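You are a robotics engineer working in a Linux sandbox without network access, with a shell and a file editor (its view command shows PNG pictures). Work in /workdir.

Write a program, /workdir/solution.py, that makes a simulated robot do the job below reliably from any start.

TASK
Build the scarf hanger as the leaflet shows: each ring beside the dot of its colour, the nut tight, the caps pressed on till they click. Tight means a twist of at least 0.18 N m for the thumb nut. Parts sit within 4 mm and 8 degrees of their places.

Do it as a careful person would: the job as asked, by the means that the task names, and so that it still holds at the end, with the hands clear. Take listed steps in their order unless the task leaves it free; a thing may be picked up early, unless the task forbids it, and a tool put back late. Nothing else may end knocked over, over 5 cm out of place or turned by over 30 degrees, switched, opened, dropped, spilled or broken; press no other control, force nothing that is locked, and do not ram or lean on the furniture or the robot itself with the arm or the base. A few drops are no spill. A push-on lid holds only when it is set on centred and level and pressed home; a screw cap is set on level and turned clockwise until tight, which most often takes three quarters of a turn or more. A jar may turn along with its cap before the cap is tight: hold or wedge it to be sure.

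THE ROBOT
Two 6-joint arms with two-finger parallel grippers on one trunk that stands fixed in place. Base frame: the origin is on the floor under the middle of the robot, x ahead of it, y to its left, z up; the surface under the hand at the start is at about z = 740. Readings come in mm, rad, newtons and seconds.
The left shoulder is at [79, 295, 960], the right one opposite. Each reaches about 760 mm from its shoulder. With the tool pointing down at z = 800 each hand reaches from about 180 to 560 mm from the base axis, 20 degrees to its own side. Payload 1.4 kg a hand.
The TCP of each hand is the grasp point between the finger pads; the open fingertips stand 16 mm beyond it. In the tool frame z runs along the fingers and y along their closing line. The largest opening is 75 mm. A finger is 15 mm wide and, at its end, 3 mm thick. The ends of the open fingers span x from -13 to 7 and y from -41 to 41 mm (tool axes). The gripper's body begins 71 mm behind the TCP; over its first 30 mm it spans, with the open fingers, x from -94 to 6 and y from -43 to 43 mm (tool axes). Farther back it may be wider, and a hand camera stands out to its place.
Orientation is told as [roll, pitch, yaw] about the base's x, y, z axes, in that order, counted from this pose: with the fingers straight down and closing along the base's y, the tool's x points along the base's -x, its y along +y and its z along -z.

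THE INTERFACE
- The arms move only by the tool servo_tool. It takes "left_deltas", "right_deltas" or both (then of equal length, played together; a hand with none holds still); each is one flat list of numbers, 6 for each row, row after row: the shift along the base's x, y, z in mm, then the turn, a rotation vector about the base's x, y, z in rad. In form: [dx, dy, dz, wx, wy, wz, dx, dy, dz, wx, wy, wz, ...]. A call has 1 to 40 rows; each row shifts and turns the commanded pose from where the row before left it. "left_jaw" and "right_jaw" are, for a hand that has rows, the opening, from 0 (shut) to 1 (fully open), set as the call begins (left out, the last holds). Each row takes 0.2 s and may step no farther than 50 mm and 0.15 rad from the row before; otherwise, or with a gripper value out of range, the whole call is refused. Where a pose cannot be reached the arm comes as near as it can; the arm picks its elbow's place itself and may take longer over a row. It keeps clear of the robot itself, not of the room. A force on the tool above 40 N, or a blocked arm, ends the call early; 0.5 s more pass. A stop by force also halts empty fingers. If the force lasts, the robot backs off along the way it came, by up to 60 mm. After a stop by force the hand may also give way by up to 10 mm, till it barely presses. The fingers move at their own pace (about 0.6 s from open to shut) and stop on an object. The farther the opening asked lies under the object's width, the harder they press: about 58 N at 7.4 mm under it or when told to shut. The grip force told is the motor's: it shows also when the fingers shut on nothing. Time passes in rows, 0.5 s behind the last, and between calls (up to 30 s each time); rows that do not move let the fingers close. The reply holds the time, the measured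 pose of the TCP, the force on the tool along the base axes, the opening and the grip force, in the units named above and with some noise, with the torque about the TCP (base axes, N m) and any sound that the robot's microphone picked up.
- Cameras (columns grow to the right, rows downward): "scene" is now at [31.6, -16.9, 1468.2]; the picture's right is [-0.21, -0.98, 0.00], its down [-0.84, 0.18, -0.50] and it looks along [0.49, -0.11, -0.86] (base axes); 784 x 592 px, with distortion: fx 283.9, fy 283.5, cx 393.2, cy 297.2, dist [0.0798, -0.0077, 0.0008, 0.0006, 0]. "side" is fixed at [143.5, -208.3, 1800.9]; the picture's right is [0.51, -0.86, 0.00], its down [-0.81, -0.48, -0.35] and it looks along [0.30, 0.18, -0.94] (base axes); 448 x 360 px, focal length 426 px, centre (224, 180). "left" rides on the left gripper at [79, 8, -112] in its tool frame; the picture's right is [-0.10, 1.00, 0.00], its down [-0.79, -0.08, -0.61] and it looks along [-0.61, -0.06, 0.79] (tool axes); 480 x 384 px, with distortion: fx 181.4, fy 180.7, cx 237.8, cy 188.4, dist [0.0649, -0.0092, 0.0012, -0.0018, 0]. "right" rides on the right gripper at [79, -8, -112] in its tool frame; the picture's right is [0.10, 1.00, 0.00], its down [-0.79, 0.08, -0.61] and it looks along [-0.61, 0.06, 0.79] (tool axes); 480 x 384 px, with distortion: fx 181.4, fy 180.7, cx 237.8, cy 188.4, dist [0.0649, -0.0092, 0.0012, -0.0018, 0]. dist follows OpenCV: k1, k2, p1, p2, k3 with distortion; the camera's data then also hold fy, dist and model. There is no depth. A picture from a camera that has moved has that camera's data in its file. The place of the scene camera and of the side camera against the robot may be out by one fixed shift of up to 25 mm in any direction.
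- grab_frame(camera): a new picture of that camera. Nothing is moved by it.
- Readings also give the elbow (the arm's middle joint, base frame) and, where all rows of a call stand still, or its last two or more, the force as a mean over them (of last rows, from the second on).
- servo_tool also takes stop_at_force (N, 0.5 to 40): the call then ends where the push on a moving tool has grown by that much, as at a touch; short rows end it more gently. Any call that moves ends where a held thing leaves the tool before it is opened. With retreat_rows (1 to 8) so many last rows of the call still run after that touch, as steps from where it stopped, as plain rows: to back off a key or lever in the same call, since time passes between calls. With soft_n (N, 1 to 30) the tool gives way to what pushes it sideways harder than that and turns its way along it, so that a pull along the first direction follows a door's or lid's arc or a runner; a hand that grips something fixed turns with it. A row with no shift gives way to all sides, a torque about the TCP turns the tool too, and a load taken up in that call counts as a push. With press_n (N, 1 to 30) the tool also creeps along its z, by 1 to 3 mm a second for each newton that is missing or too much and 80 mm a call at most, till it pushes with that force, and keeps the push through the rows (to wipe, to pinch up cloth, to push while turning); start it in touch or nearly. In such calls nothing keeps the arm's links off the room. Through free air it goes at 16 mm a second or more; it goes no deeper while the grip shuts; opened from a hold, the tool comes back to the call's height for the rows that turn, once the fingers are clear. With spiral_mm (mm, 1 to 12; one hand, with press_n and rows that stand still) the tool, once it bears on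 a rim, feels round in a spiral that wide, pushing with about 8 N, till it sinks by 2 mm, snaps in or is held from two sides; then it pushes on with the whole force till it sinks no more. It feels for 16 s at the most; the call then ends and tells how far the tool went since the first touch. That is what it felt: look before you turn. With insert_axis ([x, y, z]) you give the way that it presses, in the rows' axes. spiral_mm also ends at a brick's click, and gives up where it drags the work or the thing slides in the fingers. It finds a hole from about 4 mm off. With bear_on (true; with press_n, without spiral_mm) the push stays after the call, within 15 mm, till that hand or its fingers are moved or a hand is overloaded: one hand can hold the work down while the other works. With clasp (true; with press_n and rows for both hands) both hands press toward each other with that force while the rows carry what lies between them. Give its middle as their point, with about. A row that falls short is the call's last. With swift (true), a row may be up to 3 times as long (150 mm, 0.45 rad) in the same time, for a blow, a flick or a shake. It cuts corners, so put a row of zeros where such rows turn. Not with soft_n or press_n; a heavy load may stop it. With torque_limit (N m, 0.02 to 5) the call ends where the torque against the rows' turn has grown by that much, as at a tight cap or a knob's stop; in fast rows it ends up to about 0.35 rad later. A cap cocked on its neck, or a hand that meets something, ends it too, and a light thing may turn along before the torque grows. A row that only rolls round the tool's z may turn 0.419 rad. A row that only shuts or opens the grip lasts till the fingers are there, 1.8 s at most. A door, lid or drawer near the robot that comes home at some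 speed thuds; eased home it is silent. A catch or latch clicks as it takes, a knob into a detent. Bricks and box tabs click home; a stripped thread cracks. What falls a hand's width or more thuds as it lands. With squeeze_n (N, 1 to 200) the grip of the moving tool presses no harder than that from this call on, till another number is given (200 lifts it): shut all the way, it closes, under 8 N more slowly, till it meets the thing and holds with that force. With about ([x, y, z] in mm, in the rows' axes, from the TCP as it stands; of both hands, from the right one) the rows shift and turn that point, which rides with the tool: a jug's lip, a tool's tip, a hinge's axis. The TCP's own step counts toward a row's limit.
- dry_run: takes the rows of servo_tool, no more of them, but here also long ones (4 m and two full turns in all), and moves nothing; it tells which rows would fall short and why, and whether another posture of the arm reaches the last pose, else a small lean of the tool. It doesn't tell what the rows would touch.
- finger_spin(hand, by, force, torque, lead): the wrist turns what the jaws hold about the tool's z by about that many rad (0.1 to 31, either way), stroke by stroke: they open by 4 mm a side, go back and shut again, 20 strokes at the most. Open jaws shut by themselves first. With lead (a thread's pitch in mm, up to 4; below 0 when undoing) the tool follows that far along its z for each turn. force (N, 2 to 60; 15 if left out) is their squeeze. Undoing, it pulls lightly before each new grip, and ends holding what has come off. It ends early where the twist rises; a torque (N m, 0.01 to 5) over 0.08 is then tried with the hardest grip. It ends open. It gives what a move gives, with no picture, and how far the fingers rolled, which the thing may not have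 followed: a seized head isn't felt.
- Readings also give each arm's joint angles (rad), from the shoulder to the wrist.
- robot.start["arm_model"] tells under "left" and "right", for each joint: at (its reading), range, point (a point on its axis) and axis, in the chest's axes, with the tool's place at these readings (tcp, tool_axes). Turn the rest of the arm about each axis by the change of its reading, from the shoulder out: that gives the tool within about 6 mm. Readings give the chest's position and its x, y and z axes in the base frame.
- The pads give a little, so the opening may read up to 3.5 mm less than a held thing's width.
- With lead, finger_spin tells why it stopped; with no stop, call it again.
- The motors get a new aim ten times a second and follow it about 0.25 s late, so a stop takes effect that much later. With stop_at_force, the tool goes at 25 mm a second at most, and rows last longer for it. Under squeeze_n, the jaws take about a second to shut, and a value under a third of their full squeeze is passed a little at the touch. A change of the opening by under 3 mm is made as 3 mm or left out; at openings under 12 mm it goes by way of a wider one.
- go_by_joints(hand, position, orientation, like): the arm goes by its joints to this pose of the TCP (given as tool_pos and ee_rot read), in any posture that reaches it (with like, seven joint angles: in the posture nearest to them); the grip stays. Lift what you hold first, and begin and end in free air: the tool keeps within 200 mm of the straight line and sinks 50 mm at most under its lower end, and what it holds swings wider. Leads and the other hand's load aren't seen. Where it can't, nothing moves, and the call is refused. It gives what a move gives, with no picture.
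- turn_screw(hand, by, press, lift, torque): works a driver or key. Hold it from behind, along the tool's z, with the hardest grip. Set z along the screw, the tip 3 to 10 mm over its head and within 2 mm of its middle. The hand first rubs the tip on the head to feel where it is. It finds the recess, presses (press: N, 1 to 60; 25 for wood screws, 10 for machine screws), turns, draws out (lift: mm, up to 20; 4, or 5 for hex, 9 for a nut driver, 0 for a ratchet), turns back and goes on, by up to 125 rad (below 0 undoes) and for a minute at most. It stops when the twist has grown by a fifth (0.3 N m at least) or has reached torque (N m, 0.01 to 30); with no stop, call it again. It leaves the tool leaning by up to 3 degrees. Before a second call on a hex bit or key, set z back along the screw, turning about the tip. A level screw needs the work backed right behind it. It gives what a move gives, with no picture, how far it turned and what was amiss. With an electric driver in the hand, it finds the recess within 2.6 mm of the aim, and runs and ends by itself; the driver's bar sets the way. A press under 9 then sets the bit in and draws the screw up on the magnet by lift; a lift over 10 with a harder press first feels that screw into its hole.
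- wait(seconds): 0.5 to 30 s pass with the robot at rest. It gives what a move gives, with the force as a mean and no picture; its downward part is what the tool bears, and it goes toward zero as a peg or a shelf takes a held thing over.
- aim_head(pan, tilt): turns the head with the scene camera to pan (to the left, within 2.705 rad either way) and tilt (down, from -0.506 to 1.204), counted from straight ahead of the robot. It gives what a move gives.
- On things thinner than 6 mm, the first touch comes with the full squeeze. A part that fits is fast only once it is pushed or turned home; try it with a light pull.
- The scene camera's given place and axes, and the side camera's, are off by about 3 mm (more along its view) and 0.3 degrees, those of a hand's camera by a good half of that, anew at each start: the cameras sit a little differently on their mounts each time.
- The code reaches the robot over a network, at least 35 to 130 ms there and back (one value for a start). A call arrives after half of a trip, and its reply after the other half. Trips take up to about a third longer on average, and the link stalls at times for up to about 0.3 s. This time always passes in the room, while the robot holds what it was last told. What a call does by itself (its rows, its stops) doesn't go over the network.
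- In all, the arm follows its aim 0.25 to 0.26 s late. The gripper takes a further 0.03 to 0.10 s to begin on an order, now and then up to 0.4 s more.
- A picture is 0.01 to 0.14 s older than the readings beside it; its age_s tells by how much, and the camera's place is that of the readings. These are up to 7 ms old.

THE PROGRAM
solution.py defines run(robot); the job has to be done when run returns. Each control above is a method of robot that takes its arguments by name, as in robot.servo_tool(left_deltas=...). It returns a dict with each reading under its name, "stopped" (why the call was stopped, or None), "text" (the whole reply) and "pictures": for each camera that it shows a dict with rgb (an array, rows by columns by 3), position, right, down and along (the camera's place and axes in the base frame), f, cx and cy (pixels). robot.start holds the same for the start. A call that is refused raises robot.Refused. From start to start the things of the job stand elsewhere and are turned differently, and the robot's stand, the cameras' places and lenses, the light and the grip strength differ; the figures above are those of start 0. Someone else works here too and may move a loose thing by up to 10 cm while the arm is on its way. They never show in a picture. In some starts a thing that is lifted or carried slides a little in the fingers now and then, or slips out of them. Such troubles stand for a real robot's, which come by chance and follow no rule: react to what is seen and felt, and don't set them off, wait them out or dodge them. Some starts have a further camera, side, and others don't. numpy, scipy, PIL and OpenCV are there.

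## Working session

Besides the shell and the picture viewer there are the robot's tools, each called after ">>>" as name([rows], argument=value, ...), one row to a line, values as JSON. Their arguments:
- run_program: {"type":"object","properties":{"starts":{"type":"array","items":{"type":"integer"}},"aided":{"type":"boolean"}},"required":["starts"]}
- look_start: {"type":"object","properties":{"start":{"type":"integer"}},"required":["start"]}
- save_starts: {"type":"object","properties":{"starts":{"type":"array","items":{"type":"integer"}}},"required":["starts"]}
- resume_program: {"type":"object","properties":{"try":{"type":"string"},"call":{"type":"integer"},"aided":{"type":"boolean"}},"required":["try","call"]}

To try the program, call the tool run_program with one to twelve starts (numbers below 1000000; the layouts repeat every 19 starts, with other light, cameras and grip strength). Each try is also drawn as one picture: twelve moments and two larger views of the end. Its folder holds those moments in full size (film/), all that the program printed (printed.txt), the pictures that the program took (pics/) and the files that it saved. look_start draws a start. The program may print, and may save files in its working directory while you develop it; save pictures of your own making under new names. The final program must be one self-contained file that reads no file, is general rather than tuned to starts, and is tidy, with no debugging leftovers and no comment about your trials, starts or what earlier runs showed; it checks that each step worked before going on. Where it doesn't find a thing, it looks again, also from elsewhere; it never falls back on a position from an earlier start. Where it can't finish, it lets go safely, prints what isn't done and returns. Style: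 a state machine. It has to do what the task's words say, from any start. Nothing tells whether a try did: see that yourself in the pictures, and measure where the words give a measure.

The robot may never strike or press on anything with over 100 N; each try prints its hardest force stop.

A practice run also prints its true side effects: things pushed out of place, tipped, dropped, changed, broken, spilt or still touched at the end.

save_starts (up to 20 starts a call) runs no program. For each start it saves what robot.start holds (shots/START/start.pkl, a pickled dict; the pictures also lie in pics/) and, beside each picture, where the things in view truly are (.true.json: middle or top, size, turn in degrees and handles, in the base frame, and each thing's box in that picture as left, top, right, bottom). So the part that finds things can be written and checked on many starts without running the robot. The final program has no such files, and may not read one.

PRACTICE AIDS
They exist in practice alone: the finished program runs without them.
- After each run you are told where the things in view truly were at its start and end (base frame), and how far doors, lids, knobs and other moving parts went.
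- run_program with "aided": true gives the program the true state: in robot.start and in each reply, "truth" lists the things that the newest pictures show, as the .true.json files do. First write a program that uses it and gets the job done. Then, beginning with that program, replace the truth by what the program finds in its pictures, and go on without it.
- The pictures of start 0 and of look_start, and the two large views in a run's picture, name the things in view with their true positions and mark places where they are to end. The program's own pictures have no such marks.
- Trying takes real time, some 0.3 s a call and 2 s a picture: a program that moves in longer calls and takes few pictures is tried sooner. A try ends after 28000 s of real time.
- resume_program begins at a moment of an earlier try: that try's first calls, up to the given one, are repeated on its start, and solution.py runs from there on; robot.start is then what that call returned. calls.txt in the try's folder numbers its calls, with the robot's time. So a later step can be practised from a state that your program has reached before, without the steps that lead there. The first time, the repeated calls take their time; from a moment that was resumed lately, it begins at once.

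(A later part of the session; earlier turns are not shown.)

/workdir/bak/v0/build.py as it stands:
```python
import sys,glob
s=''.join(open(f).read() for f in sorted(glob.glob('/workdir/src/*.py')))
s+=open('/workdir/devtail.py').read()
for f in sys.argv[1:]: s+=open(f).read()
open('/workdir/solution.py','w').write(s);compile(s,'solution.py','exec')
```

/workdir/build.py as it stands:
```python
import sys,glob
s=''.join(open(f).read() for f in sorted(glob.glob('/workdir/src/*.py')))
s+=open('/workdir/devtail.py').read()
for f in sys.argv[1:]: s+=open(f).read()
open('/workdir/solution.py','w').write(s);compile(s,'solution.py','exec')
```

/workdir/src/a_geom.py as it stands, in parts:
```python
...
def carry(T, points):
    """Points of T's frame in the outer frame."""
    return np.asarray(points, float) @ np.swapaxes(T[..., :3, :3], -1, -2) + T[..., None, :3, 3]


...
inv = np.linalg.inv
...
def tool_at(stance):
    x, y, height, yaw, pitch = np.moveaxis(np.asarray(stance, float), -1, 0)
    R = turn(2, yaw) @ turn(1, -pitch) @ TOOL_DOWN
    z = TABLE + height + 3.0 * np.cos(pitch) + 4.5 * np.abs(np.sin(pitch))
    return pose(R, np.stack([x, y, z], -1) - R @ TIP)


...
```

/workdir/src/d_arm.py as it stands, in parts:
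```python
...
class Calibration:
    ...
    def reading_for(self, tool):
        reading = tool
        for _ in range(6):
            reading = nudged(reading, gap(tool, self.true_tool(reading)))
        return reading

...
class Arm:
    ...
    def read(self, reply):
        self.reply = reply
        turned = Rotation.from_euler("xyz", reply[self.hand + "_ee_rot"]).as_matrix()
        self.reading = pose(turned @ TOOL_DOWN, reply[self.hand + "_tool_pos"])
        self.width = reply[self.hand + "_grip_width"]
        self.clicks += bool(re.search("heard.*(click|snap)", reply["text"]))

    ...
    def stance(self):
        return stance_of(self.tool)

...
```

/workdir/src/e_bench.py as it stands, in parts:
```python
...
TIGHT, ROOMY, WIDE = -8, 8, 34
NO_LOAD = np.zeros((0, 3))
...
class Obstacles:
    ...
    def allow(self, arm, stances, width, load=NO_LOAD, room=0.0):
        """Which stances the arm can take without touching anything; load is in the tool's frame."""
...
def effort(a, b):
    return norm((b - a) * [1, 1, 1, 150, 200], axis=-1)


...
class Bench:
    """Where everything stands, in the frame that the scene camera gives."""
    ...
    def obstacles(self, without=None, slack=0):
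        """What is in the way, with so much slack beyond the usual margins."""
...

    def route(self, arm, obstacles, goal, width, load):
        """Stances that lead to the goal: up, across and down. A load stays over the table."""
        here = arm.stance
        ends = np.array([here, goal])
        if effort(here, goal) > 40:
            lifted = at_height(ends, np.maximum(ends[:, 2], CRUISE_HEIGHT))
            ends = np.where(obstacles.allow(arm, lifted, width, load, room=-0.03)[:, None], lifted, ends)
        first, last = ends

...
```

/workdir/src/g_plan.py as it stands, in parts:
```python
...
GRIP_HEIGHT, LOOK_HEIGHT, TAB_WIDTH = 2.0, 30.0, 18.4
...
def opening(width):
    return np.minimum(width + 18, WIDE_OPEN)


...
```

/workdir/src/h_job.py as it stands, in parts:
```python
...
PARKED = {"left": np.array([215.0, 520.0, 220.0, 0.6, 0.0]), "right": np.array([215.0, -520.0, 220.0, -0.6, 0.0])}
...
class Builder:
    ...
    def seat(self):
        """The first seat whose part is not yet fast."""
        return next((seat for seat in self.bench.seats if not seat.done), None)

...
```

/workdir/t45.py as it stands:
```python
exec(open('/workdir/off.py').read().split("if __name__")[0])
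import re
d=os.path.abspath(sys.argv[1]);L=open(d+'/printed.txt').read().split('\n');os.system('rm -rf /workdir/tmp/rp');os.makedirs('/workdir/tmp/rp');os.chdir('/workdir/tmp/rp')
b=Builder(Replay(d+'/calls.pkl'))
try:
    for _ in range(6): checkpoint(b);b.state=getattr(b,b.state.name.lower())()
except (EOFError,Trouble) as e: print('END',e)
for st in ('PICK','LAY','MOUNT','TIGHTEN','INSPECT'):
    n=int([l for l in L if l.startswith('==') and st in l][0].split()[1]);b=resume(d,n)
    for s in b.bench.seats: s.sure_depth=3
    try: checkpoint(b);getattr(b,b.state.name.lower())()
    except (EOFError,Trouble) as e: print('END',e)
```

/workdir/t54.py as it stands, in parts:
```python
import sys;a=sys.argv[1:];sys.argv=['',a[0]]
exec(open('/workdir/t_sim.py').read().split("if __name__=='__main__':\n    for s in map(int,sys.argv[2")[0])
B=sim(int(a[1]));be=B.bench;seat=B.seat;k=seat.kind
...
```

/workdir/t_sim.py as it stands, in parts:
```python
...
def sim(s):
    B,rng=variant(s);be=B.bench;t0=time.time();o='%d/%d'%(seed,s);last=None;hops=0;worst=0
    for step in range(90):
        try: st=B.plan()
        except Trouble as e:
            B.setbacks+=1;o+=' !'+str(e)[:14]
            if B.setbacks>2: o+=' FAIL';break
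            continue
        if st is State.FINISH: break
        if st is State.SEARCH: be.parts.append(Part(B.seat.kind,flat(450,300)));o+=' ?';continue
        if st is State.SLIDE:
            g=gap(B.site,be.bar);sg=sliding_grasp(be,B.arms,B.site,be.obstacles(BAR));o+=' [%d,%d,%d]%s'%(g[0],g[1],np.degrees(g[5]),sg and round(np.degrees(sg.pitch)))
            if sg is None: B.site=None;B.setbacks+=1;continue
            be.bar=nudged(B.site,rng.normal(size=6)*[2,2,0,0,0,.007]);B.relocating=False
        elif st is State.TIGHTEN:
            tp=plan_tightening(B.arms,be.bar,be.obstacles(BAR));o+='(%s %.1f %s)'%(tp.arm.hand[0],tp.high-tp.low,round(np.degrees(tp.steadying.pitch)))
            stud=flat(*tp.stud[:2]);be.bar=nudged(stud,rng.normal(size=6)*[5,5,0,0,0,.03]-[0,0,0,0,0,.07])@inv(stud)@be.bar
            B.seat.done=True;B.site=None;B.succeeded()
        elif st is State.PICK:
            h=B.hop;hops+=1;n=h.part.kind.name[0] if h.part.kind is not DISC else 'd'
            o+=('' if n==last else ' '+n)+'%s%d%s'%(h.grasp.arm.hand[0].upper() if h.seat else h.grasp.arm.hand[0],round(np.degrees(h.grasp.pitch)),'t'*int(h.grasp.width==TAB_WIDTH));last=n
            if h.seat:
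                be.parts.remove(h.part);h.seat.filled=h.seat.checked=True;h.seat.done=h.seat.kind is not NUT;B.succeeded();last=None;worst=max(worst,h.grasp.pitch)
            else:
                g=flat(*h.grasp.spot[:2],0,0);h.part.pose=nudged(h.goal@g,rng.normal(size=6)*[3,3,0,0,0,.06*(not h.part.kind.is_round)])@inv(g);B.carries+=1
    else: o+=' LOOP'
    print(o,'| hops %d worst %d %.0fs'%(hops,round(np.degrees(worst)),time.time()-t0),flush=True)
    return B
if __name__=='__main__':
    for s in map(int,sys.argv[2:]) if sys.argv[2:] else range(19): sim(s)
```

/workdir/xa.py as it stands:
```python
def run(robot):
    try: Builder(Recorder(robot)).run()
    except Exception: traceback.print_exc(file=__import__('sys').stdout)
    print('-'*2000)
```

```bash
cd /workdir; cat > t63.py <<'E'
"""routes over the planner sim: t63.py seed layouts"""
import sys
src=open('/workdir/t_sim.py').read().split("if __name__=='__main__'")[0]
src=src.replace("h=B.hop;hops+=1;","h=B.hop;routes(B,h);hops+=1;")
exec(src)
import textwrap
o=open('/workdir/bak/src_033pre/e_bench.py').read();exec(textwrap.dedent(o[o.index('    def route(self'):]).replace('def route','def old_route'))
ST=dict(n=0,old=0,new=0,told=0.,tnew=0.,lold=0.,lnew=0.,oldt=0,newt=0)
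def routes(B,h):
    be=B.bench;arm=h.grasp.arm;r0,w0=arm.reading,arm.width
    rim=h.part.kind.rim[::4,:2];load=carry(inv(tool_at(h.grasp.stance(h.part.pose)))@h.part.pose,np.c_[rim,np.zeros(len(rim))])
    legs=[(PARKED[arm.hand],h.grasp.stance(h.part.pose,LOOK_HEIGHT),opening(h.grasp.width),NO_LOAD,None),
      (h.grasp.stance(h.part.pose,28),h.end_grasp.stance(h.goal,h.seat.lift+12 if h.seat else 26),h.grasp.width,load,h.part),
      (h.end_grasp.stance(h.goal,32),PARKED[arm.hand],h.grasp.width+14,NO_LOAD,h.part)]
    for i,(a,g,w,l,wo) in enumerate(legs):
        arm.reading=arm.calibration.reading_for(tool_at(a));arm.width=w;res={}
        for nm,f in(('old',old_route),('new',Bench.route)):
            t=time.process_time();r=f(be,arm,be.obstacles(wo),g,w,l)
            if r is None:
                ST[nm+'t']+=1;r=f(be,arm,be.obstacles(wo,TIGHT),g,w,l)
            ST['t'+nm]+=time.process_time()-t;res[nm]=r
            if r is None: ST[nm]+=1;print('  none',nm,h.part.kind.name,i,a,g,be.obstacles(wo,TIGHT).allow(arm,np.array([a,g]),w,l,room=-.03))
        ST['n']+=1
        if all(r is not None for r in res.values()):
            for nm,r in res.items(): ST['l'+nm]+=effort(r[1:],r[:-1]).sum()
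    arm.reading,arm.width=r0,w0
for s in map(int,sys.argv[2:]) if sys.argv[2:] else range(19): sim(s)
print({k:round(v) for k,v in ST.items()})
E
export OMP_NUM_THREADS=1 OPENBLAS_NUM_THREADS=1; (timeout 560 python3 t63.py 2 0 1 2 3 4 5 6 7 8 9 > tmp/r1.txt 2>&1 & timeout 560 python3 t63.py 2 10 11 12 13 14 15 16 17 18 > tmp/r2.txt 2>&1; wait); cat tmp/r1.txt tmp/r2.txt | cut -c1-200
```

```text
2/0 [-20,0,2]0 hl8R16 dl32R0 tl40R0(r 2.3 40) pR8 or24R0 gR0 bR0 pR0 cL0 cL0 cL0 cL16 cl0R16 | hops 18 worst 16 30s
2/1 cl0 gr0 [-60,-35,1]0 hl0R8 dl32L0 tL0(l 3.8 40) [10,0,5]0 pR0 or0R0 gR0 bR0 pR0 cL0 cL0 cL0 cL0 cL16 | hops 18 worst 16 29s
2/2 tl0 [20,-35,0]0 hl0R0 dl40L0 tL0(l 3.9 40) pR0 or16R0 gL16 br0L8 pr0L16 cL0 cL0 cL0 cL0 cL0 | hops 19 worst 16 30s
2/3 [-40,0,-11]0 hl0R0 dl24R0 tL0(r 3.8 40) pr0R8 or32R8 gR16 br0L8 pr0L0 cl0R0 cl0R0 cL0 cL0 cL0 | hops 21 worst 16 39s
2/4 hl16L0 dl32L0 tL0(r 3.8 40) [50,-35,3]0 pR0 or0R0 gR0 br-30L8 pR0 cL0 cL0 cL0 cL0 cl0R0 | hops 18 worst 8 36s
2/5 [10,-35,-19]0 hl32R8 dl32R0 tl0R0(r 3.8 40) pr16R0 or32R0 gR0 bR0 pR0 cL0 cL0 cl0R0 cl0R0 cl0R0 | hops 21 worst 8 25s
2/6 cl0 [-90,-35,0]0 hl16r16R0 dl16R16 tl24R16(r 3.8 40) [50,35,3]0 pr40L0 pr0 or47R0 gR0 bR0 pR0 cL0 cL16 cl0r24R0 cl0r24R0 cl32r24R8 | hops 27 worst 16 98s
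2/7 [20,0,7]0 hl0R8 dl24L0 tl24L0(l 3.8 40) pr0L0 or24R0 gR0 bR0 pr16R0 cL0 cL0 cL0 cL0 cL0 | hops 19 worst 8 21s
2/8 dl32 [-20,0,-2]0 hl0R0 dL0 tL0(l 3.8 40) pR0 or32R8 gR16 br0L16 pr0L16 cl0R0 cL16 cL0 cL0 cL0 | hops 19 worst 16 33s
2/9 cl0 gr0 [-50,0,1]0 hl0R16 dl32R0 tL0(r 3.8 40) pR8 or32R0 gR0 bR0 pR0 cL0 cL0 cL0 cl0R0 cl0R0 | hops 20 worst 16 28s
{'n': 600, 'old': 0, 'new': 0, 'told': 28, 'tnew': 31, 'lold': 281649, 'lnew': 281454, 'oldt': 0, 'newt': 0}
  none old hook 1 [553.44 381.31  30.     0.24   0.42] [ 349.34 -138.62   28.      0.18    0.42] [ True  True]
  none old thumb nut 1 [529.84 243.75  30.    -1.41   0.82] [ 387.72 -128.92   28.     -0.1     0.82] [ True  True]
2/10 [-30,0,-9]0 hl24R8 dL0 tl47R0(r 3.8 40) gr0 [30,-70,0]0 pR16 or24R0 gr0R0 bR0 pR0 cL0 cL0 cL0 cL16 cl0R0 | hops 19 worst 16 33s
2/11 hl32R8 dl0R0 tl24R0(r 3.8 40) pr16R0 or32L0 gR0 bR0 pR0 cL0 cL0 cl0R0 cl0R0 cl0R0 | hops 21 worst 8 22s
2/12 [0,35,10]0 hl0R0 dl40R0 tl24R0(r 3.8 40) [-30,0,7]0 pr24R0 or47R0 gR0 br0R8 pr0L16 cR0 cl0R0 cl0R0 cl0R0 cL0 | hops 23 worst 16 60s
2/13 gr0 [10,-70,4]0 hl0R8 dl32R0 tl0R0(r 3.8 40) pr32R0 or40R0 gR0 bR0 pR0 cL0 cL0 cL16 cl0R0 cl0R0 | hops 21 worst 16 32s
2/14 cl0 [-30,35,0]0 hl16L8 dL0 tL0(l 3.8 40) pr0L8 or16R0 gR0 bR0 pR0 cL0 cL0 cL0 cL0 cl24R0 | hops 18 worst 8 23s
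2/15 cl0 pr0 [80,-70,-1]0 hl0R0 dl47L0 tL0(r 3.8 40) pR0 oR8 gR8 br16L8 pr0L8 cl0R0 cl0R0 cL16 cL0 cL0 | hops 21 worst 16 50s
2/16 [-20,0,0]0 hl0R8 dl24R0 tl0R0(r 3.8 40) pr16R0 or32R0 gR0 bR0 pR0 cL0 cL0 cL0 cl0R0 cl0R0 | hops 20 worst 8 22s
2/17 cl0 dl0 tl24 [60,-34,-2]0 hl16R0 dL16 tL16(r 3.8 40) pR8 or24R8 gR8 br0L16 pr0L8 cl0R0 cl0R0 cl0R0 cL0 cl24L0 | hops 24 worst 16 51s
2/18 [-20,0,-13]0 hl0R0 dl40R0 tl16R0(r 3.8 40) pr40tR16 or40R8 gR8 bR8 pR16 cR0 cl0R0 cl0R0 cl0R0 cL16 | hops 21 worst 16 53s
{'n': 564, 'old': 2, 'new': 0, 'told': 28, 'tnew': 26, 'lold': 265224, 'lnew': 265223, 'oldt': 3, 'newt': 1}
```

```bash
cd /workdir; cp -r src bak/src_033; python3 build.py xa.py; python3 final.py tmp/final_test.py; timeout 500 python3 t45.py runs/032_start88 2>&1 | tail -5 | cut -c1-200
```

```text
unused explore
unused calibrate
unused pick
unused inspect
unused tighten
unused recover
unused finish
attrs never read set()
2060 lines
twist [ 425.5  -114.16   25.5     1.55   -0.  ] 0.39 [479.3   63.89   7.74  -1.59   0.71]
stroke [ 425.5  -114.16   25.5     1.55   -0.  ] 0.41 0.39 [479.3   63.89   7.74  -1.59   0.71]
SEATED thumb nut n80/0.77 p[ 423.45 -116.72  761.88] r[ 0.31 -0.99 83.63] sw-0.05 [-0.65 -0.38  1.47  0.   -0.02  0.  ]
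== INSPECT
SEATED hook n72/0.64 p[ 434.62 -116.7   740.98] r[ 0.32  2.85 89.06] sw0.21 [-0.34 -0.41  0.6   0.    0.05 -0.01]
```

>>> run_program(starts=[106,107,110,112,113,114,117,118,120,122,124,143])

```text
start 106: the program ran to its end; ended at 1466 s after 797 calls; force stops 0; side effects: none; picture: runs/033_start106/film.png
truly, at the start (base frame, mm): hanger bar middle [462.0, -103.0, 755.0], turned -86.0 degrees; hanger ring middle [536.0, -505.0, 746.0], turned -29.0 degrees; hanger ring middle [659.0, -427.0, 746.0], turned 3.0 degrees; hanger ring middle [426.0, -400.0, 746.0], turned 169.0 degrees; hanger ring middle [415.0, -514.0, 746.0], turned 99.0 degrees; hanger ring middle [555.0, -378.0, 746.0], turned -77.0 degrees; hanger hook middle [643.0, 276.0, 746.0], turned -179.0 degrees; clamp disc middle [570.0, 315.0, 744.0], turned 54.0 degrees; thumb nut middle [548.0, 66.0, 746.0], turned -14.0 degrees; ring cap middle [473.0, 177.0, 747.0], turned 88.0 degrees; ring cap middle [521.0, 158.0, 747.0], turned -148.0 degrees; ring cap middle [459.0, 128.0, 747.0], turned -175.0 degrees; ring cap middle [502.0, 253.0, 747.0], turned -118.0 degrees; ring cap middle [403.0, 307.0, 747.0], turned -164.0 degrees; leaflet middle [677.0, -57.0, 888.0], turned -93.0 degrees; red tape gun middle [274.0, 484.0, 769.0], turned 10.0 degrees
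truly, at the end (base frame, mm): hanger bar middle [454.0, -100.0, 756.0], turned -92.0 degrees; hanger ring middle [403.0, 60.0, 746.0], turned -95.0 degrees; hanger ring middle [400.0, -19.0, 746.0], turned -95.0 degrees; hanger ring middle [397.0, -97.0, 746.0], turned -94.0 degrees; hanger ring middle [393.0, -175.0, 746.0], turned -95.0 degrees; hanger ring middle [390.0, -253.0, 746.0], turned -94.0 degrees; hanger hook middle [514.0, -102.0, 746.0], turned -91.0 degrees; clamp disc middle [471.0, -101.0, 756.0], turned 23.0 degrees; thumb nut middle [471.0, -101.0, 766.0], turned -45.0 degrees; ring cap middle [431.0, -21.0, 758.0], turned 93.0 degrees; ring cap middle [434.0, 57.0, 758.0], turned -144.0 degrees; ring cap middle [422.0, -255.0, 758.0], turned -169.0 degrees; ring cap middle [428.0, -99.0, 758.0], turned -115.0 degrees; ring cap middle [425.0, -177.0, 758.0], turned -158.0 degrees; red tape gun middle [274.0, 484.0, 769.0], turned 10.0 degrees; rolled undercap middle [260.0, -725.0, 775.0], turned -90.0 degrees
truly, parts that move: brown carton right bottom flap turns from 90 (shut) to 0 (open) degrees: -0 at the start, -0 to -0 on the way, -0 at the end; brown carton right wall turns from 90 (shut) to 0 (open) degrees: 2 at the start, 2 to 2 on the way, 2 at the end
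0.01 [-0.02 -0.08  0.  ] 15.70
slid [ 0.35 -0.24 -0.01] [-0.01  0.83 -0.  ]
sight [-0.86 -0.16  2.34] [ 0.35  0.09 -0.  ]
SUNK 0 5.76 [-0.86 -0.16] 2.42 [0. 0.]
DEPTH 5.76 [-0.86 -0.16] 2.42
  press 14.96 4.32 7.60
  press 14.76 7.48 12.40
  press 14.33 9.12 16.90
  TEXT 792 heard: snap
  press 13.50 10.71 21.10
== 795 SURVEY 1459s real 1173
survey n114/0.92 p[443.46 -96.67 738.39] r[  0.15   0.02 -92.36] sw-0.02 []
== 797 PLAN 1466s real 1177
== 797 FINISH 1466s real 1177
The hanger is built.
-----------------------------------------------------------------------------------------------------------------------------------------------------------------------------------------------------------------------------------------------------------------------------------------------------------------------------------------------------------------------------------------------------------------------------------------------------------------------------------------------------------------------------------------------------------------------------------------------------------------------------------------------------------------------------------------------------------------------------------------------------------------------------------------------------------------------------------------------------------------------------------------------------------------------------------------------------------------------------------------------------------------------------------------------------------------------------------------------------------------------------------------------------------------------------------------------------------------------------------------------------------------------------------------------------------------------------------------------------------------------------------------------------------------------------------------------------------------------------------------------------------------------------------------------------------------------------------------------------------------------------------------------------------------------------------------------------------------------------------------------------------------------------------------------------------------------------------------------------------------------------------------------------------------------------------------------------------------------------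---------------------------------------------------------------------------------------------------

start 107: the program ran to its end; ended at 1769 s after 922 calls; force stops 0; side effects: none; picture: runs/033_start107/film.png
truly, at the start (base frame, mm): hanger bar middle [482.0, -119.0, 755.0], turned 68.0 degrees; hanger ring middle [601.0, -517.0, 746.0], turned -74.0 degrees; hanger ring middle [679.0, -399.0, 746.0], turned -134.0 degrees; hanger ring middle [425.0, -388.0, 746.0], turned -58.0 degrees; hanger ring middle [485.0, -508.0, 746.0], turned 128.0 degrees; hanger ring middle [540.0, -391.0, 746.0], turned -70.0 degrees; hanger hook middle [545.0, 251.0, 746.0], turned 50.0 degrees; clamp disc middle [689.0, 201.0, 744.0], turned -164.0 degrees; thumb nut middle [583.0, 158.0, 746.0], turned -151.0 degrees; ring cap middle [424.0, 150.0, 747.0], turned 150.0 degrees; ring cap middle [476.0, 149.0, 747.0], turned -72.0 degrees; ring cap middle [447.0, 108.0, 747.0], turned 113.0 degrees; ring cap middle [519.0, 146.0, 747.0], turned -108.0 degrees; ring cap middle [395.0, 231.0, 747.0], turned -33.0 degrees; red tape gun middle [274.0, 484.0, 769.0], turned 10.0 degrees; lip balm middle [340.0, -725.0, 772.0], turned -90.0 degrees
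truly, at the end (base frame, mm): hanger bar middle [456.0, -119.0, 756.0], turned 85.0 degrees; hanger ring middle [498.0, -279.0, 746.0], turned 84.0 degrees; hanger ring middle [505.0, -201.0, 746.0], turned 84.0 degrees; hanger ring middle [512.0, -124.0, 746.0], turned 84.0 degrees; hanger ring middle [520.0, -47.0, 746.0], turned 85.0 degrees; hanger ring middle [528.0, 31.0, 746.0], turned 84.0 degrees; hanger hook middle [396.0, -112.0, 746.0], turned 84.0 degrees; clamp disc middle [438.0, -116.0, 756.0], turned -165.0 degrees; thumb nut middle [439.0, -117.0, 766.0], turned -169.0 degrees; ring cap middle [497.0, 34.0, 758.0], turned 150.0 degrees; ring cap middle [489.0, -43.0, 758.0], turned -73.0 degrees; ring cap middle [482.0, -121.0, 758.0], turned 113.0 degrees; ring cap middle [475.0, -199.0, 758.0], turned -106.0 degrees; ring cap middle [467.0, -276.0, 758.0], turned -31.0 degrees; red tape gun middle [274.0, 484.0, 769.0], turned 10.0 degrees; brown carton right wall middle [240.0, 710.0, 744.0], turned to 2.0 degrees (shut 90.0, open 0.0)
truly, parts that move: brown carton right wall turns from 90 (shut) to 0 (open) degrees: 2 at the start, 2 to 2 on the way, 2 at the end
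-0.01] [-0.01  0.67  0.  ]
sight [ 0.43 -1.3   4.28] [-0.46 -0.06 -0.  ]
SUNK 0 3.82 [ 0.43 -1.3 ] 0.71 [0. 0.]
DEPTH 3.82 [ 0.43 -1.3 ] 0.71
  press 16.59 1.89 6.50
  press 16.18 3.63 11.10
  press 15.68 5.77 15.60
  press 15.37 7.09 20.30
  press 15.06 8.38 25.00
  TEXT 917 heard: snap
  press 13.91 9.13 28.90
== 920 SURVEY 1760s real 1357
survey n103/0.90 p[ 455.   -130.82  739.29] r[-0.1  -0.14 84.57] sw-0.03 []
== 922 PLAN 1768s real 1361
== 922 FINISH 1768s real 1361
The hanger is built.
-----------------------------------------------------------------------------------------------------------------------------------------------------------------------------------------------------------------------------------------------------------------------------------------------------------------------------------------------------------------------------------------------------------------------------------------------------------------------------------------------------------------------------------------------------------------------------------------------------------------------------------------------------------------------------------------------------------------------------------------------------------------------------------------------------------------------------------------------------------------------------------------------------------------------------------------------------------------------------------------------------------------------------------------------------------------------------------------------------------------------------------------------------------------------------------------------------------------------------------------------------------------------------------------------------------------------------------------------------------------------------------------------------------------------------------------------------------------------------------------------------------------------------------------------------------------------------------------------------------------------------------------------------------------------------------------------------------------------------------------------------------------------------------------------------------------------------------------------------------------------------------------------------------------------------------------------------------------------------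---------------------------------------------------------------------------------------------------

start 110: the program ran to its end; ended at 1774 s after 909 calls; force stops 0; side effects: none; picture: runs/033_start110/film.png
truly, at the start (base frame, mm): hanger bar middle [352.0, 31.0, 755.0], turned 92.0 degrees; hanger ring middle [470.0, -335.0, 746.0], turned -84.0 degrees; hanger ring middle [581.0, -372.0, 746.0], turned -43.0 degrees; hanger ring middle [355.0, -267.0, 746.0], turned -131.0 degrees; hanger ring middle [427.0, -429.0, 746.0], turned -65.0 degrees; hanger ring middle [490.0, -197.0, 746.0], turned 175.0 degrees; hanger hook middle [580.0, 346.0, 746.0], turned 19.0 degrees; clamp disc middle [672.0, 301.0, 744.0], turned 20.0 degrees; thumb nut middle [522.0, 202.0, 746.0], turned -70.0 degrees; ring cap middle [427.0, 205.0, 747.0], turned 121.0 degrees; ring cap middle [380.0, 282.0, 747.0], turned -56.0 degrees; ring cap middle [426.0, 254.0, 747.0], turned 137.0 degrees; ring cap middle [369.0, 339.0, 747.0], turned 28.0 degrees; ring cap middle [472.0, 311.0, 747.0], turned -179.0 degrees; lip balm middle [290.0, -625.0, 772.0], turned -90.0 degrees; rolled undercap middle [210.0, -625.0, 775.0], turned -90.0 degrees
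truly, at the end (base frame, mm): hanger bar middle [406.0, -5.0, 756.0], turned 90.0 degrees; hanger ring middle [464.0, -159.0, 746.0], turned 92.0 degrees; hanger ring middle [463.0, -81.0, 746.0], turned 92.0 degrees; hanger ring middle [462.0, -3.0, 746.0], turned 92.0 degrees; hanger ring middle [461.0, 74.0, 746.0], turned 91.0 degrees; hanger ring middle [461.0, 152.0, 746.0], turned 91.0 degrees; hanger hook middle [346.0, -7.0, 746.0], turned 91.0 degrees; clamp disc middle [389.0, -5.0, 756.0], turned -23.0 degrees; thumb nut middle [388.0, -5.0, 766.0], turned -94.0 degrees; ring cap middle [432.0, -161.0, 758.0], turned 115.0 degrees; ring cap middle [432.0, -83.0, 758.0], turned -62.0 degrees; ring cap middle [431.0, 73.0, 758.0], turned 131.0 degrees; ring cap middle [430.0, 151.0, 758.0], turned 22.0 degrees; ring cap middle [431.0, -5.0, 758.0], turned 176.0 degrees; red tape gun middle [224.0, 584.0, 769.0], turned 10.0 degrees; rolled undercap middle [210.0, -625.0, 775.0], turned -90.0 degrees
truly, parts that move: brown carton right top flap turns from 90 (shut) to 0 (open) degrees: -0 at the start, -0 to -0 on the way, -0 at the end
1] 15.50
slid [ 0.12  0.19 -0.01] [ 0.    0.99 -0.  ]
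sight [-0.05 -0.04  1.6 ] [ 1.05 -0.18  0.  ]
SUNK 0 6.50 [-0.05 -0.04] 0.79 [0. 0.]
DEPTH 6.50 [-0.05 -0.04] 0.79
  press 14.58 2.57 6.00
  press 14.30 4.21 10.70
  press 13.90 6.80 15.30
  press 13.40 9.36 19.80
  TEXT 904 heard: snap
  press 12.29 11.20 23.70
== 907 SURVEY 1765s real 1409
survey n113/0.93 p[410.43 -15.56 739.43] r[-0.09 -0.08 90.62] sw-0.07 []
== 909 PLAN 1774s real 1414
== 909 FINISH 1774s real 1414
The hanger is built.
-----------------------------------------------------------------------------------------------------------------------------------------------------------------------------------------------------------------------------------------------------------------------------------------------------------------------------------------------------------------------------------------------------------------------------------------------------------------------------------------------------------------------------------------------------------------------------------------------------------------------------------------------------------------------------------------------------------------------------------------------------------------------------------------------------------------------------------------------------------------------------------------------------------------------------------------------------------------------------------------------------------------------------------------------------------------------------------------------------------------------------------------------------------------------------------------------------------------------------------------------------------------------------------------------------------------------------------------------------------------------------------------------------------------------------------------------------------------------------------------------------------------------------------------------------------------------------------------------------------------------------------------------------------------------------------------------------------------------------------------------------------------------------------------------------------------------------------------------------------------------------------------------------------------------------------------------------------------------------------------------------------------------------------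---------------------------------------------

start 112: the program ran to its end; ended at 1717 s after 921 calls; force stops 0; side effects: none; picture: runs/033_start112/film.png
truly, at the start (base frame, mm): hanger bar middle [367.0, -36.0, 755.0], turned 94.0 degrees; hanger ring middle [513.0, -426.0, 746.0], turned -145.0 degrees; hanger ring middle [618.0, -324.0, 746.0], turned -10.0 degrees; hanger ring middle [381.0, -312.0, 746.0], turned -98.0 degrees; hanger ring middle [394.0, -472.0, 746.0], turned 118.0 degrees; hanger ring middle [508.0, -319.0, 746.0], turned -90.0 degrees; hanger hook middle [573.0, 297.0, 746.0], turned -18.0 degrees; clamp disc middle [457.0, 68.0, 744.0], turned 86.0 degrees; thumb nut middle [515.0, 4.0, 746.0], turned 49.0 degrees; ring cap middle [452.0, 183.0, 747.0], turned 102.0 degrees; ring cap middle [452.0, 128.0, 747.0], turned -35.0 degrees; ring cap middle [489.0, 347.0, 747.0], turned -100.0 degrees; ring cap middle [530.0, 179.0, 747.0], turned -80.0 degrees; ring cap middle [425.0, 250.0, 747.0], turned -175.0 degrees; leaflet middle [633.0, -38.0, 888.0], turned -90.0 degrees; red tape gun middle [224.0, 534.0, 769.0], turned 10.0 degrees
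truly, at the end (base frame, mm): hanger bar middle [402.0, -74.0, 756.0], turned 86.0 degrees; hanger ring middle [447.0, -234.0, 746.0], turned 86.0 degrees; hanger ring middle [452.0, -156.0, 746.0], turned 85.0 degrees; hanger ring middle [459.0, -79.0, 746.0], turned 85.0 degrees; hanger ring middle [464.0, 0.0, 746.0], turned 86.0 degrees; hanger ring middle [470.0, 77.0, 746.0], turned 85.0 degrees; hanger hook middle [341.0, -69.0, 746.0], turned 85.0 degrees; clamp disc middle [384.0, -73.0, 756.0], turned 102.0 degrees; thumb nut middle [385.0, -73.0, 766.0], turned 14.0 degrees; ring cap middle [416.0, -232.0, 758.0], turned 104.0 degrees; ring cap middle [422.0, -154.0, 758.0], turned -33.0 degrees; ring cap middle [428.0, -76.0, 758.0], turned -99.0 degrees; ring cap middle [440.0, 79.0, 758.0], turned -80.0 degrees; ring cap middle [434.0, 2.0, 758.0], turned -173.0 degrees; red tape gun middle [224.0, 534.0, 769.0], turned 10.0 degrees; rolled undercap middle [210.0, -675.0, 775.0], turned -90.0 degrees
truly, parts that move: brown carton right wall turns from 90 (shut) to 0 (open) degrees: 2 at the start, 2 to 2 on the way, 2 at the end
  0.  ] 15.50
slid [0.7  0.22 0.  ] [ 0.    0.57 -0.  ]
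sight [ 0.   -0.08  2.99] [ 0.6  -0.13  0.  ]
SUNK 0 5.11 [ 0.   -0.08] 0.47 [0. 0.]
DEPTH 5.11 [ 0.   -0.08] 0.47
  press 12.75 1.99 5.20
  press 12.45 4.34 9.90
  press 11.84 5.91 14.30
  press 11.43 7.81 18.90
  TEXT 916 heard: snap
  press 10.24 9.12 22.70
== 919 SURVEY 1708s real 1378
survey n115/0.90 p[409.68 -72.47 739.7 ] r[-0.12 -0.03 85.43] sw-0.03 []
== 921 PLAN 1717s real 1382
== 921 FINISH 1717s real 1382
The hanger is built.
-------------------------------------------------------------------------------------------------------------------------------------------------------------------------------------------------------------------------------------------------------------------------------------------------------------------------------------------------------------------------------------------------------------------------------------------------------------------------------------------------------------------------------------------------------------------------------------------------------------------------------------------------------------------------------------------------------------------------------------------------------------------------------------------------------------------------------------------------------------------------------------------------------------------------------------------------------------------------------------------------------------------------------------------------------------------------------------------------------------------------------------------------------------------------------------------------------------------------------------------------------------------------------------------------------------------------------------------------------------------------------------------------------------------------------------------------------------------------------------------------------------------------------------------------------------------------------------------------------------------------------------------------------------------------------------------------------------------------------------------------------------------------------------------------------------------------------------------------------------------------------------------------------------------------------------------------------------------------------------------------------------------------------------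-------------------------------------------

start 113: the program ran to its end; ended at 1849 s after 988 calls; force stops 0; side effects: none; picture: runs/033_start113/film.png
truly, at the start (base frame, mm): hanger bar middle [495.0, -172.0, 755.0], turned 116.0 degrees; hanger ring middle [672.0, -556.0, 746.0], turned -78.0 degrees; hanger ring middle [644.0, -458.0, 746.0], turned -5.0 degrees; hanger ring middle [423.0, -436.0, 746.0], turned 160.0 degrees; hanger ring middle [416.0, -542.0, 746.0], turned 111.0 degrees; hanger ring middle [547.0, -454.0, 746.0], turned -86.0 degrees; hanger hook middle [565.0, 233.0, 746.0], turned 37.0 degrees; clamp disc middle [690.0, 244.0, 744.0], turned 6.0 degrees; thumb nut middle [546.0, 125.0, 746.0], turned 20.0 degrees; ring cap middle [406.0, 131.0, 747.0], turned -138.0 degrees; ring cap middle [467.0, 124.0, 747.0], turned 127.0 degrees; ring cap middle [468.0, 231.0, 747.0], turned -57.0 degrees; ring cap middle [444.0, 182.0, 747.0], turned 25.0 degrees; ring cap middle [409.0, 277.0, 747.0], turned -42.0 degrees; red tape gun middle [274.0, 434.0, 769.0], turned 10.0 degrees; brown carton right wall middle [240.0, 660.0, 744.0], turned to 2.0 degrees (shut 90.0, open 0.0)
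truly, at the end (base frame, mm): hanger bar middle [457.0, -106.0, 756.0], turned 90.0 degrees; hanger ring middle [513.0, -261.0, 746.0], turned 89.0 degrees; hanger ring middle [513.0, -184.0, 746.0], turned 89.0 degrees; hanger ring middle [513.0, -105.0, 746.0], turned 90.0 degrees; hanger ring middle [514.0, -27.0, 746.0], turned 90.0 degrees; hanger ring middle [514.0, 51.0, 746.0], turned 90.0 degrees; hanger hook middle [397.0, -105.0, 746.0], turned 89.0 degrees; clamp disc middle [440.0, -105.0, 756.0], turned 6.0 degrees; thumb nut middle [440.0, -105.0, 766.0], turned -6.0 degrees; ring cap middle [483.0, -28.0, 758.0], turned -145.0 degrees; ring cap middle [483.0, 50.0, 758.0], turned 134.0 degrees; ring cap middle [482.0, -262.0, 758.0], turned -51.0 degrees; ring cap middle [483.0, -106.0, 758.0], turned 30.0 degrees; ring cap middle [483.0, -184.0, 758.0], turned -36.0 degrees; red tape gun middle [274.0, 434.0, 769.0], turned 10.0 degrees; brown carton right wall middle [240.0, 660.0, 744.0], turned to 2.0 degrees (shut 90.0, open 0.0)
truly, parts that move: brown carton right wall turns from 90 (shut) to 0 (open) degrees: 2 at the start, 2 to 2 on the way, 2 at the end
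  ]
sight [-0.01 -0.29  1.69] [-0.05 -0.22 -0.  ]
SUNK 0 6.41 [-0.01 -0.29] 0.32 [0. 0.]
DEPTH 6.41 [-0.01 -0.29] 0.32
  press 14.71 2.29 6.40
  press 14.41 3.72 11.10
  press 14.29 5.18 16.00
  press 13.99 6.29 20.70
  press 13.70 8.92 25.40
  press 13.40 9.75 30.10
  TEXT 983 heard: snap
  press 12.37 11.81 34.10
== 986 SURVEY 1841s real 1480
survey n104/0.96 p[458.92 -96.11 738.29] r[-0.07 -0.22 89.73] sw-0.04 []
== 988 PLAN 1849s real 1485
== 988 FINISH 1849s real 1485
The hanger is built.
-----------------------------------------------------------------------------------------------------------------------------------------------------------------------------------------------------------------------------------------------------------------------------------------------------------------------------------------------------------------------------------------------------------------------------------------------------------------------------------------------------------------------------------------------------------------------------------------------------------------------------------------------------------------------------------------------------------------------------------------------------------------------------------------------------------------------------------------------------------------------------------------------------------------------------------------------------------------------------------------------------------------------------------------------------------------------------------------------------------------------------------------------------------------------------------------------------------------------------------------------------------------------------------------------------------------------------------------------------------------------------------------------------------------------------------------------------------------------------------------------------------------------------------------------------------------------------------------------------------------------------------------------------------------------------------------------------------------------------------------------------------------------------------------------------------------------------------------------------------------------------------------------------------------------------------------------------------------------------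---------------------------------------------------------------------------------------------------

start 114: the program ran to its end; ended at 1811 s after 991 calls; force stops 0; side effects: none; picture: runs/033_start114/film.png
truly, at the start (base frame, mm): hanger bar middle [427.0, -64.0, 755.0], turned -92.0 degrees; hanger ring middle [535.0, -438.0, 746.0], turned -108.0 degrees; hanger ring middle [620.0, -326.0, 746.0], turned -138.0 degrees; hanger ring middle [355.0, -356.0, 746.0], turned 175.0 degrees; hanger ring middle [386.0, -475.0, 746.0], turned -160.0 degrees; hanger ring middle [503.0, -322.0, 746.0], turned -73.0 degrees; hanger hook middle [526.0, 339.0, 746.0], turned -13.0 degrees; clamp disc middle [627.0, 311.0, 744.0], turned 93.0 degrees; thumb nut middle [647.0, 221.0, 746.0], turned -97.0 degrees; ring cap middle [432.0, 214.0, 747.0], turned -59.0 degrees; ring cap middle [372.0, 210.0, 747.0], turned 65.0 degrees; ring cap middle [358.0, 253.0, 747.0], turned -59.0 degrees; ring cap middle [406.0, 255.0, 747.0], turned 57.0 degrees; ring cap middle [371.0, 328.0, 747.0], turned -154.0 degrees; red tape gun middle [224.0, 534.0, 769.0], turned 10.0 degrees; leaflet middle [597.0, -30.0, 888.0], turned -82.0 degrees
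truly, at the end (base frame, mm): hanger bar middle [404.0, -98.0, 756.0], turned -90.0 degrees; hanger ring middle [347.0, 58.0, 746.0], turned -90.0 degrees; hanger ring middle [347.0, -21.0, 746.0], turned -89.0 degrees; hanger ring middle [347.0, -97.0, 746.0], turned -92.0 degrees; hanger ring middle [347.0, -175.0, 746.0], turned -92.0 degrees; hanger ring middle [346.0, -253.0, 746.0], turned -91.0 degrees; hanger hook middle [464.0, -98.0, 746.0], turned -89.0 degrees; clamp disc middle [421.0, -99.0, 756.0], turned 86.0 degrees; thumb nut middle [422.0, -99.0, 766.0], turned -153.0 degrees; ring cap middle [379.0, -20.0, 758.0], turned -54.0 degrees; ring cap middle [379.0, 58.0, 758.0], turned 70.0 degrees; ring cap middle [378.0, -254.0, 758.0], turned -88.0 degrees; ring cap middle [378.0, -176.0, 758.0], turned 41.0 degrees; ring cap middle [379.0, -98.0, 758.0], turned -151.0 degrees; red tape gun middle [224.0, 534.0, 769.0], turned 10.0 degrees; rolled undercap middle [210.0, -675.0, 775.0], turned -90.0 degrees
truly, parts that move: brown carton right wall turns from 90 (shut) to 0 (open) degrees: 2 at the start, 2 to 2 on the way, 2 at the end
[-0.25  0.04 -0.  ] 15.50
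slid [ 0.36 -0.24 -0.01] [-0.    1.26  0.01]
sight [-0.63  0.46  2.62] [-1.1  -0.59 -0.01]
SUNK 1 5.48 [-0.63  0.46] 0.92 [-1.52  0.03]
DEPTH 5.48 [-0.63  0.46] 0.92
  press 14.42 2.76 3.90
  press 14.12 6.88 8.60
  press 13.72 9.37 13.20
  TEXT 986 heard: snap
  press 12.80 13.97 17.30
== 989 SURVEY 1803s real 1461
survey n126/0.94 p[410.98 -91.32 739.66] r[  0.08   0.06 -90.31] sw-0.05 []
== 991 PLAN 1810s real 1465
== 991 FINISH 1810s real 1465
The hanger is built.
-------------------------------------------------------------------------------------------------------------------------------------------------------------------------------------------------------------------------------------------------------------------------------------------------------------------------------------------------------------------------------------------------------------------------------------------------------------------------------------------------------------------------------------------------------------------------------------------------------------------------------------------------------------------------------------------------------------------------------------------------------------------------------------------------------------------------------------------------------------------------------------------------------------------------------------------------------------------------------------------------------------------------------------------------------------------------------------------------------------------------------------------------------------------------------------------------------------------------------------------------------------------------------------------------------------------------------------------------------------------------------------------------------------------------------------------------------------------------------------------------------------------------------------------------------------------------------------------------------------------------------------------------------------------------------------------------------------------------------------------------------------------------------------------------------------------------------------------------------------------------------------------------------------------------------------------------------------------------------------------------------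-------------------------------------------------------------------------

start 117: the program ran to its end; ended at 1195 s after 536 calls; force stops 0; side effects: none; picture: runs/033_start117/film.png
truly, at the start (base frame, mm): hanger bar middle [497.0, -48.0, 755.0], turned 113.0 degrees; hanger ring middle [586.0, -444.0, 746.0], turned -151.0 degrees; hanger ring middle [671.0, -344.0, 746.0], turned -98.0 degrees; hanger ring middle [443.0, -344.0, 746.0], turned 2.0 degrees; hanger ring middle [459.0, -489.0, 746.0], turned -123.0 degrees; hanger ring middle [563.0, -303.0, 746.0], turned -89.0 degrees; hanger hook middle [494.0, 357.0, 746.0], turned 6.0 degrees; clamp disc middle [636.0, 277.0, 744.0], turned 119.0 degrees; thumb nut middle [582.0, 246.0, 746.0], turned 92.0 degrees; ring cap middle [405.0, 237.0, 747.0], turned -98.0 degrees; ring cap middle [443.0, 178.0, 747.0], turned 104.0 degrees; ring cap middle [461.0, 252.0, 747.0], turned -88.0 degrees; ring cap middle [388.0, 299.0, 747.0], turned 87.0 degrees; ring cap middle [384.0, 364.0, 747.0], turned 90.0 degrees; red tape gun middle [274.0, 534.0, 769.0], turned 10.0 degrees; rolled undercap middle [260.0, -675.0, 775.0], turned -90.0 degrees
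truly, at the end (base frame, mm): hanger bar middle [412.0, -252.0, 756.0], turned 77.0 degrees; hanger ring middle [433.0, -414.0, 746.0], turned 81.0 degrees; hanger ring middle [450.0, -339.0, 746.0], turned 79.0 degrees; hanger ring middle [443.0, -343.0, 757.0], turned 0.0 degrees; hanger ring middle [459.0, -489.0, 746.0], turned -123.0 degrees; hanger ring middle [563.0, -303.0, 746.0], turned -89.0 degrees; hanger hook middle [353.0, -238.0, 746.0], turned 77.0 degrees; clamp disc middle [395.0, -247.0, 756.0], turned 107.0 degrees; thumb nut middle [395.0, -248.0, 766.0], turned 33.0 degrees; ring cap middle [405.0, 237.0, 747.0], turned -98.0 degrees; ring cap middle [443.0, 178.0, 747.0], turned 104.0 degrees; ring cap middle [461.0, 252.0, 747.0], turned -88.0 degrees; ring cap middle [388.0, 299.0, 747.0], turned 87.0 degrees; ring cap middle [384.0, 364.0, 747.0], turned 90.0 degrees; red tape gun middle [274.0, 534.0, 769.0], turned 10.0 degrees; rolled undercap middle [260.0, -675.0, 775.0], turned -90.0 degrees
truly, parts that move: brown carton right wall turns from 90 (shut) to 0 (open) degrees: 2 at the start, 2 to 2 on the way, 2 at the end
nd can bring the green ring to its place.
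== 535 RECOVER 1042s real 1116
== 535 SURVEY 1042s real 1116
survey n145/0.74 p[ 421.04 -257.84  738.98] r[-0.15 -0.26 77.6 ] sw-0.08 ['gr', 'bl', 'pu', 'ca', 'ca', 'ca', 'ca', 'ca']
== 536 PLAN 1042s real 1123
EXC 
Trying to choose the next step: no hand can bring the green ring to its place.
== 536 RECOVER 1042s real 1148
== 536 SURVEY 1042s real 1148
== 536 FINISH 1042s real 1148
Not done: green ring, blue ring, purple ring, cap, cap, cap, cap, cap.
-----------------------------------------------------------------------------------------------------------------------------------------------------------------------------------------------------------------------------------------------------------------------------------------------------------------------------------------------------------------------------------------------------------------------------------------------------------------------------------------------------------------------------------------------------------------------------------------------------------------------------------------------------------------------------------------------------------------------------------------------------------------------------------------------------------------------------------------------------------------------------------------------------------------------------------------------------------------------------------------------------------------------------------------------------------------------------------------------------------------------------------------------------------------------------------------------------------------------------------------------------------------------------------------------------------------------------------------------------------------------------------------------------------------------------------------------------------------------------------------------------------------------------------------------------------------------------------------------------------------------------------------------------------------------------------------------------------------------------------------------------------------------------------------------------------------------------------------------------------------------------------------------------------------------------------------------------------------------------------------------------------------------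---------------------------------------------------------

start 118: the program ran to its end; ended at 1445 s after 758 calls; force stops 0; side effects: none; picture: runs/033_start118/film.png
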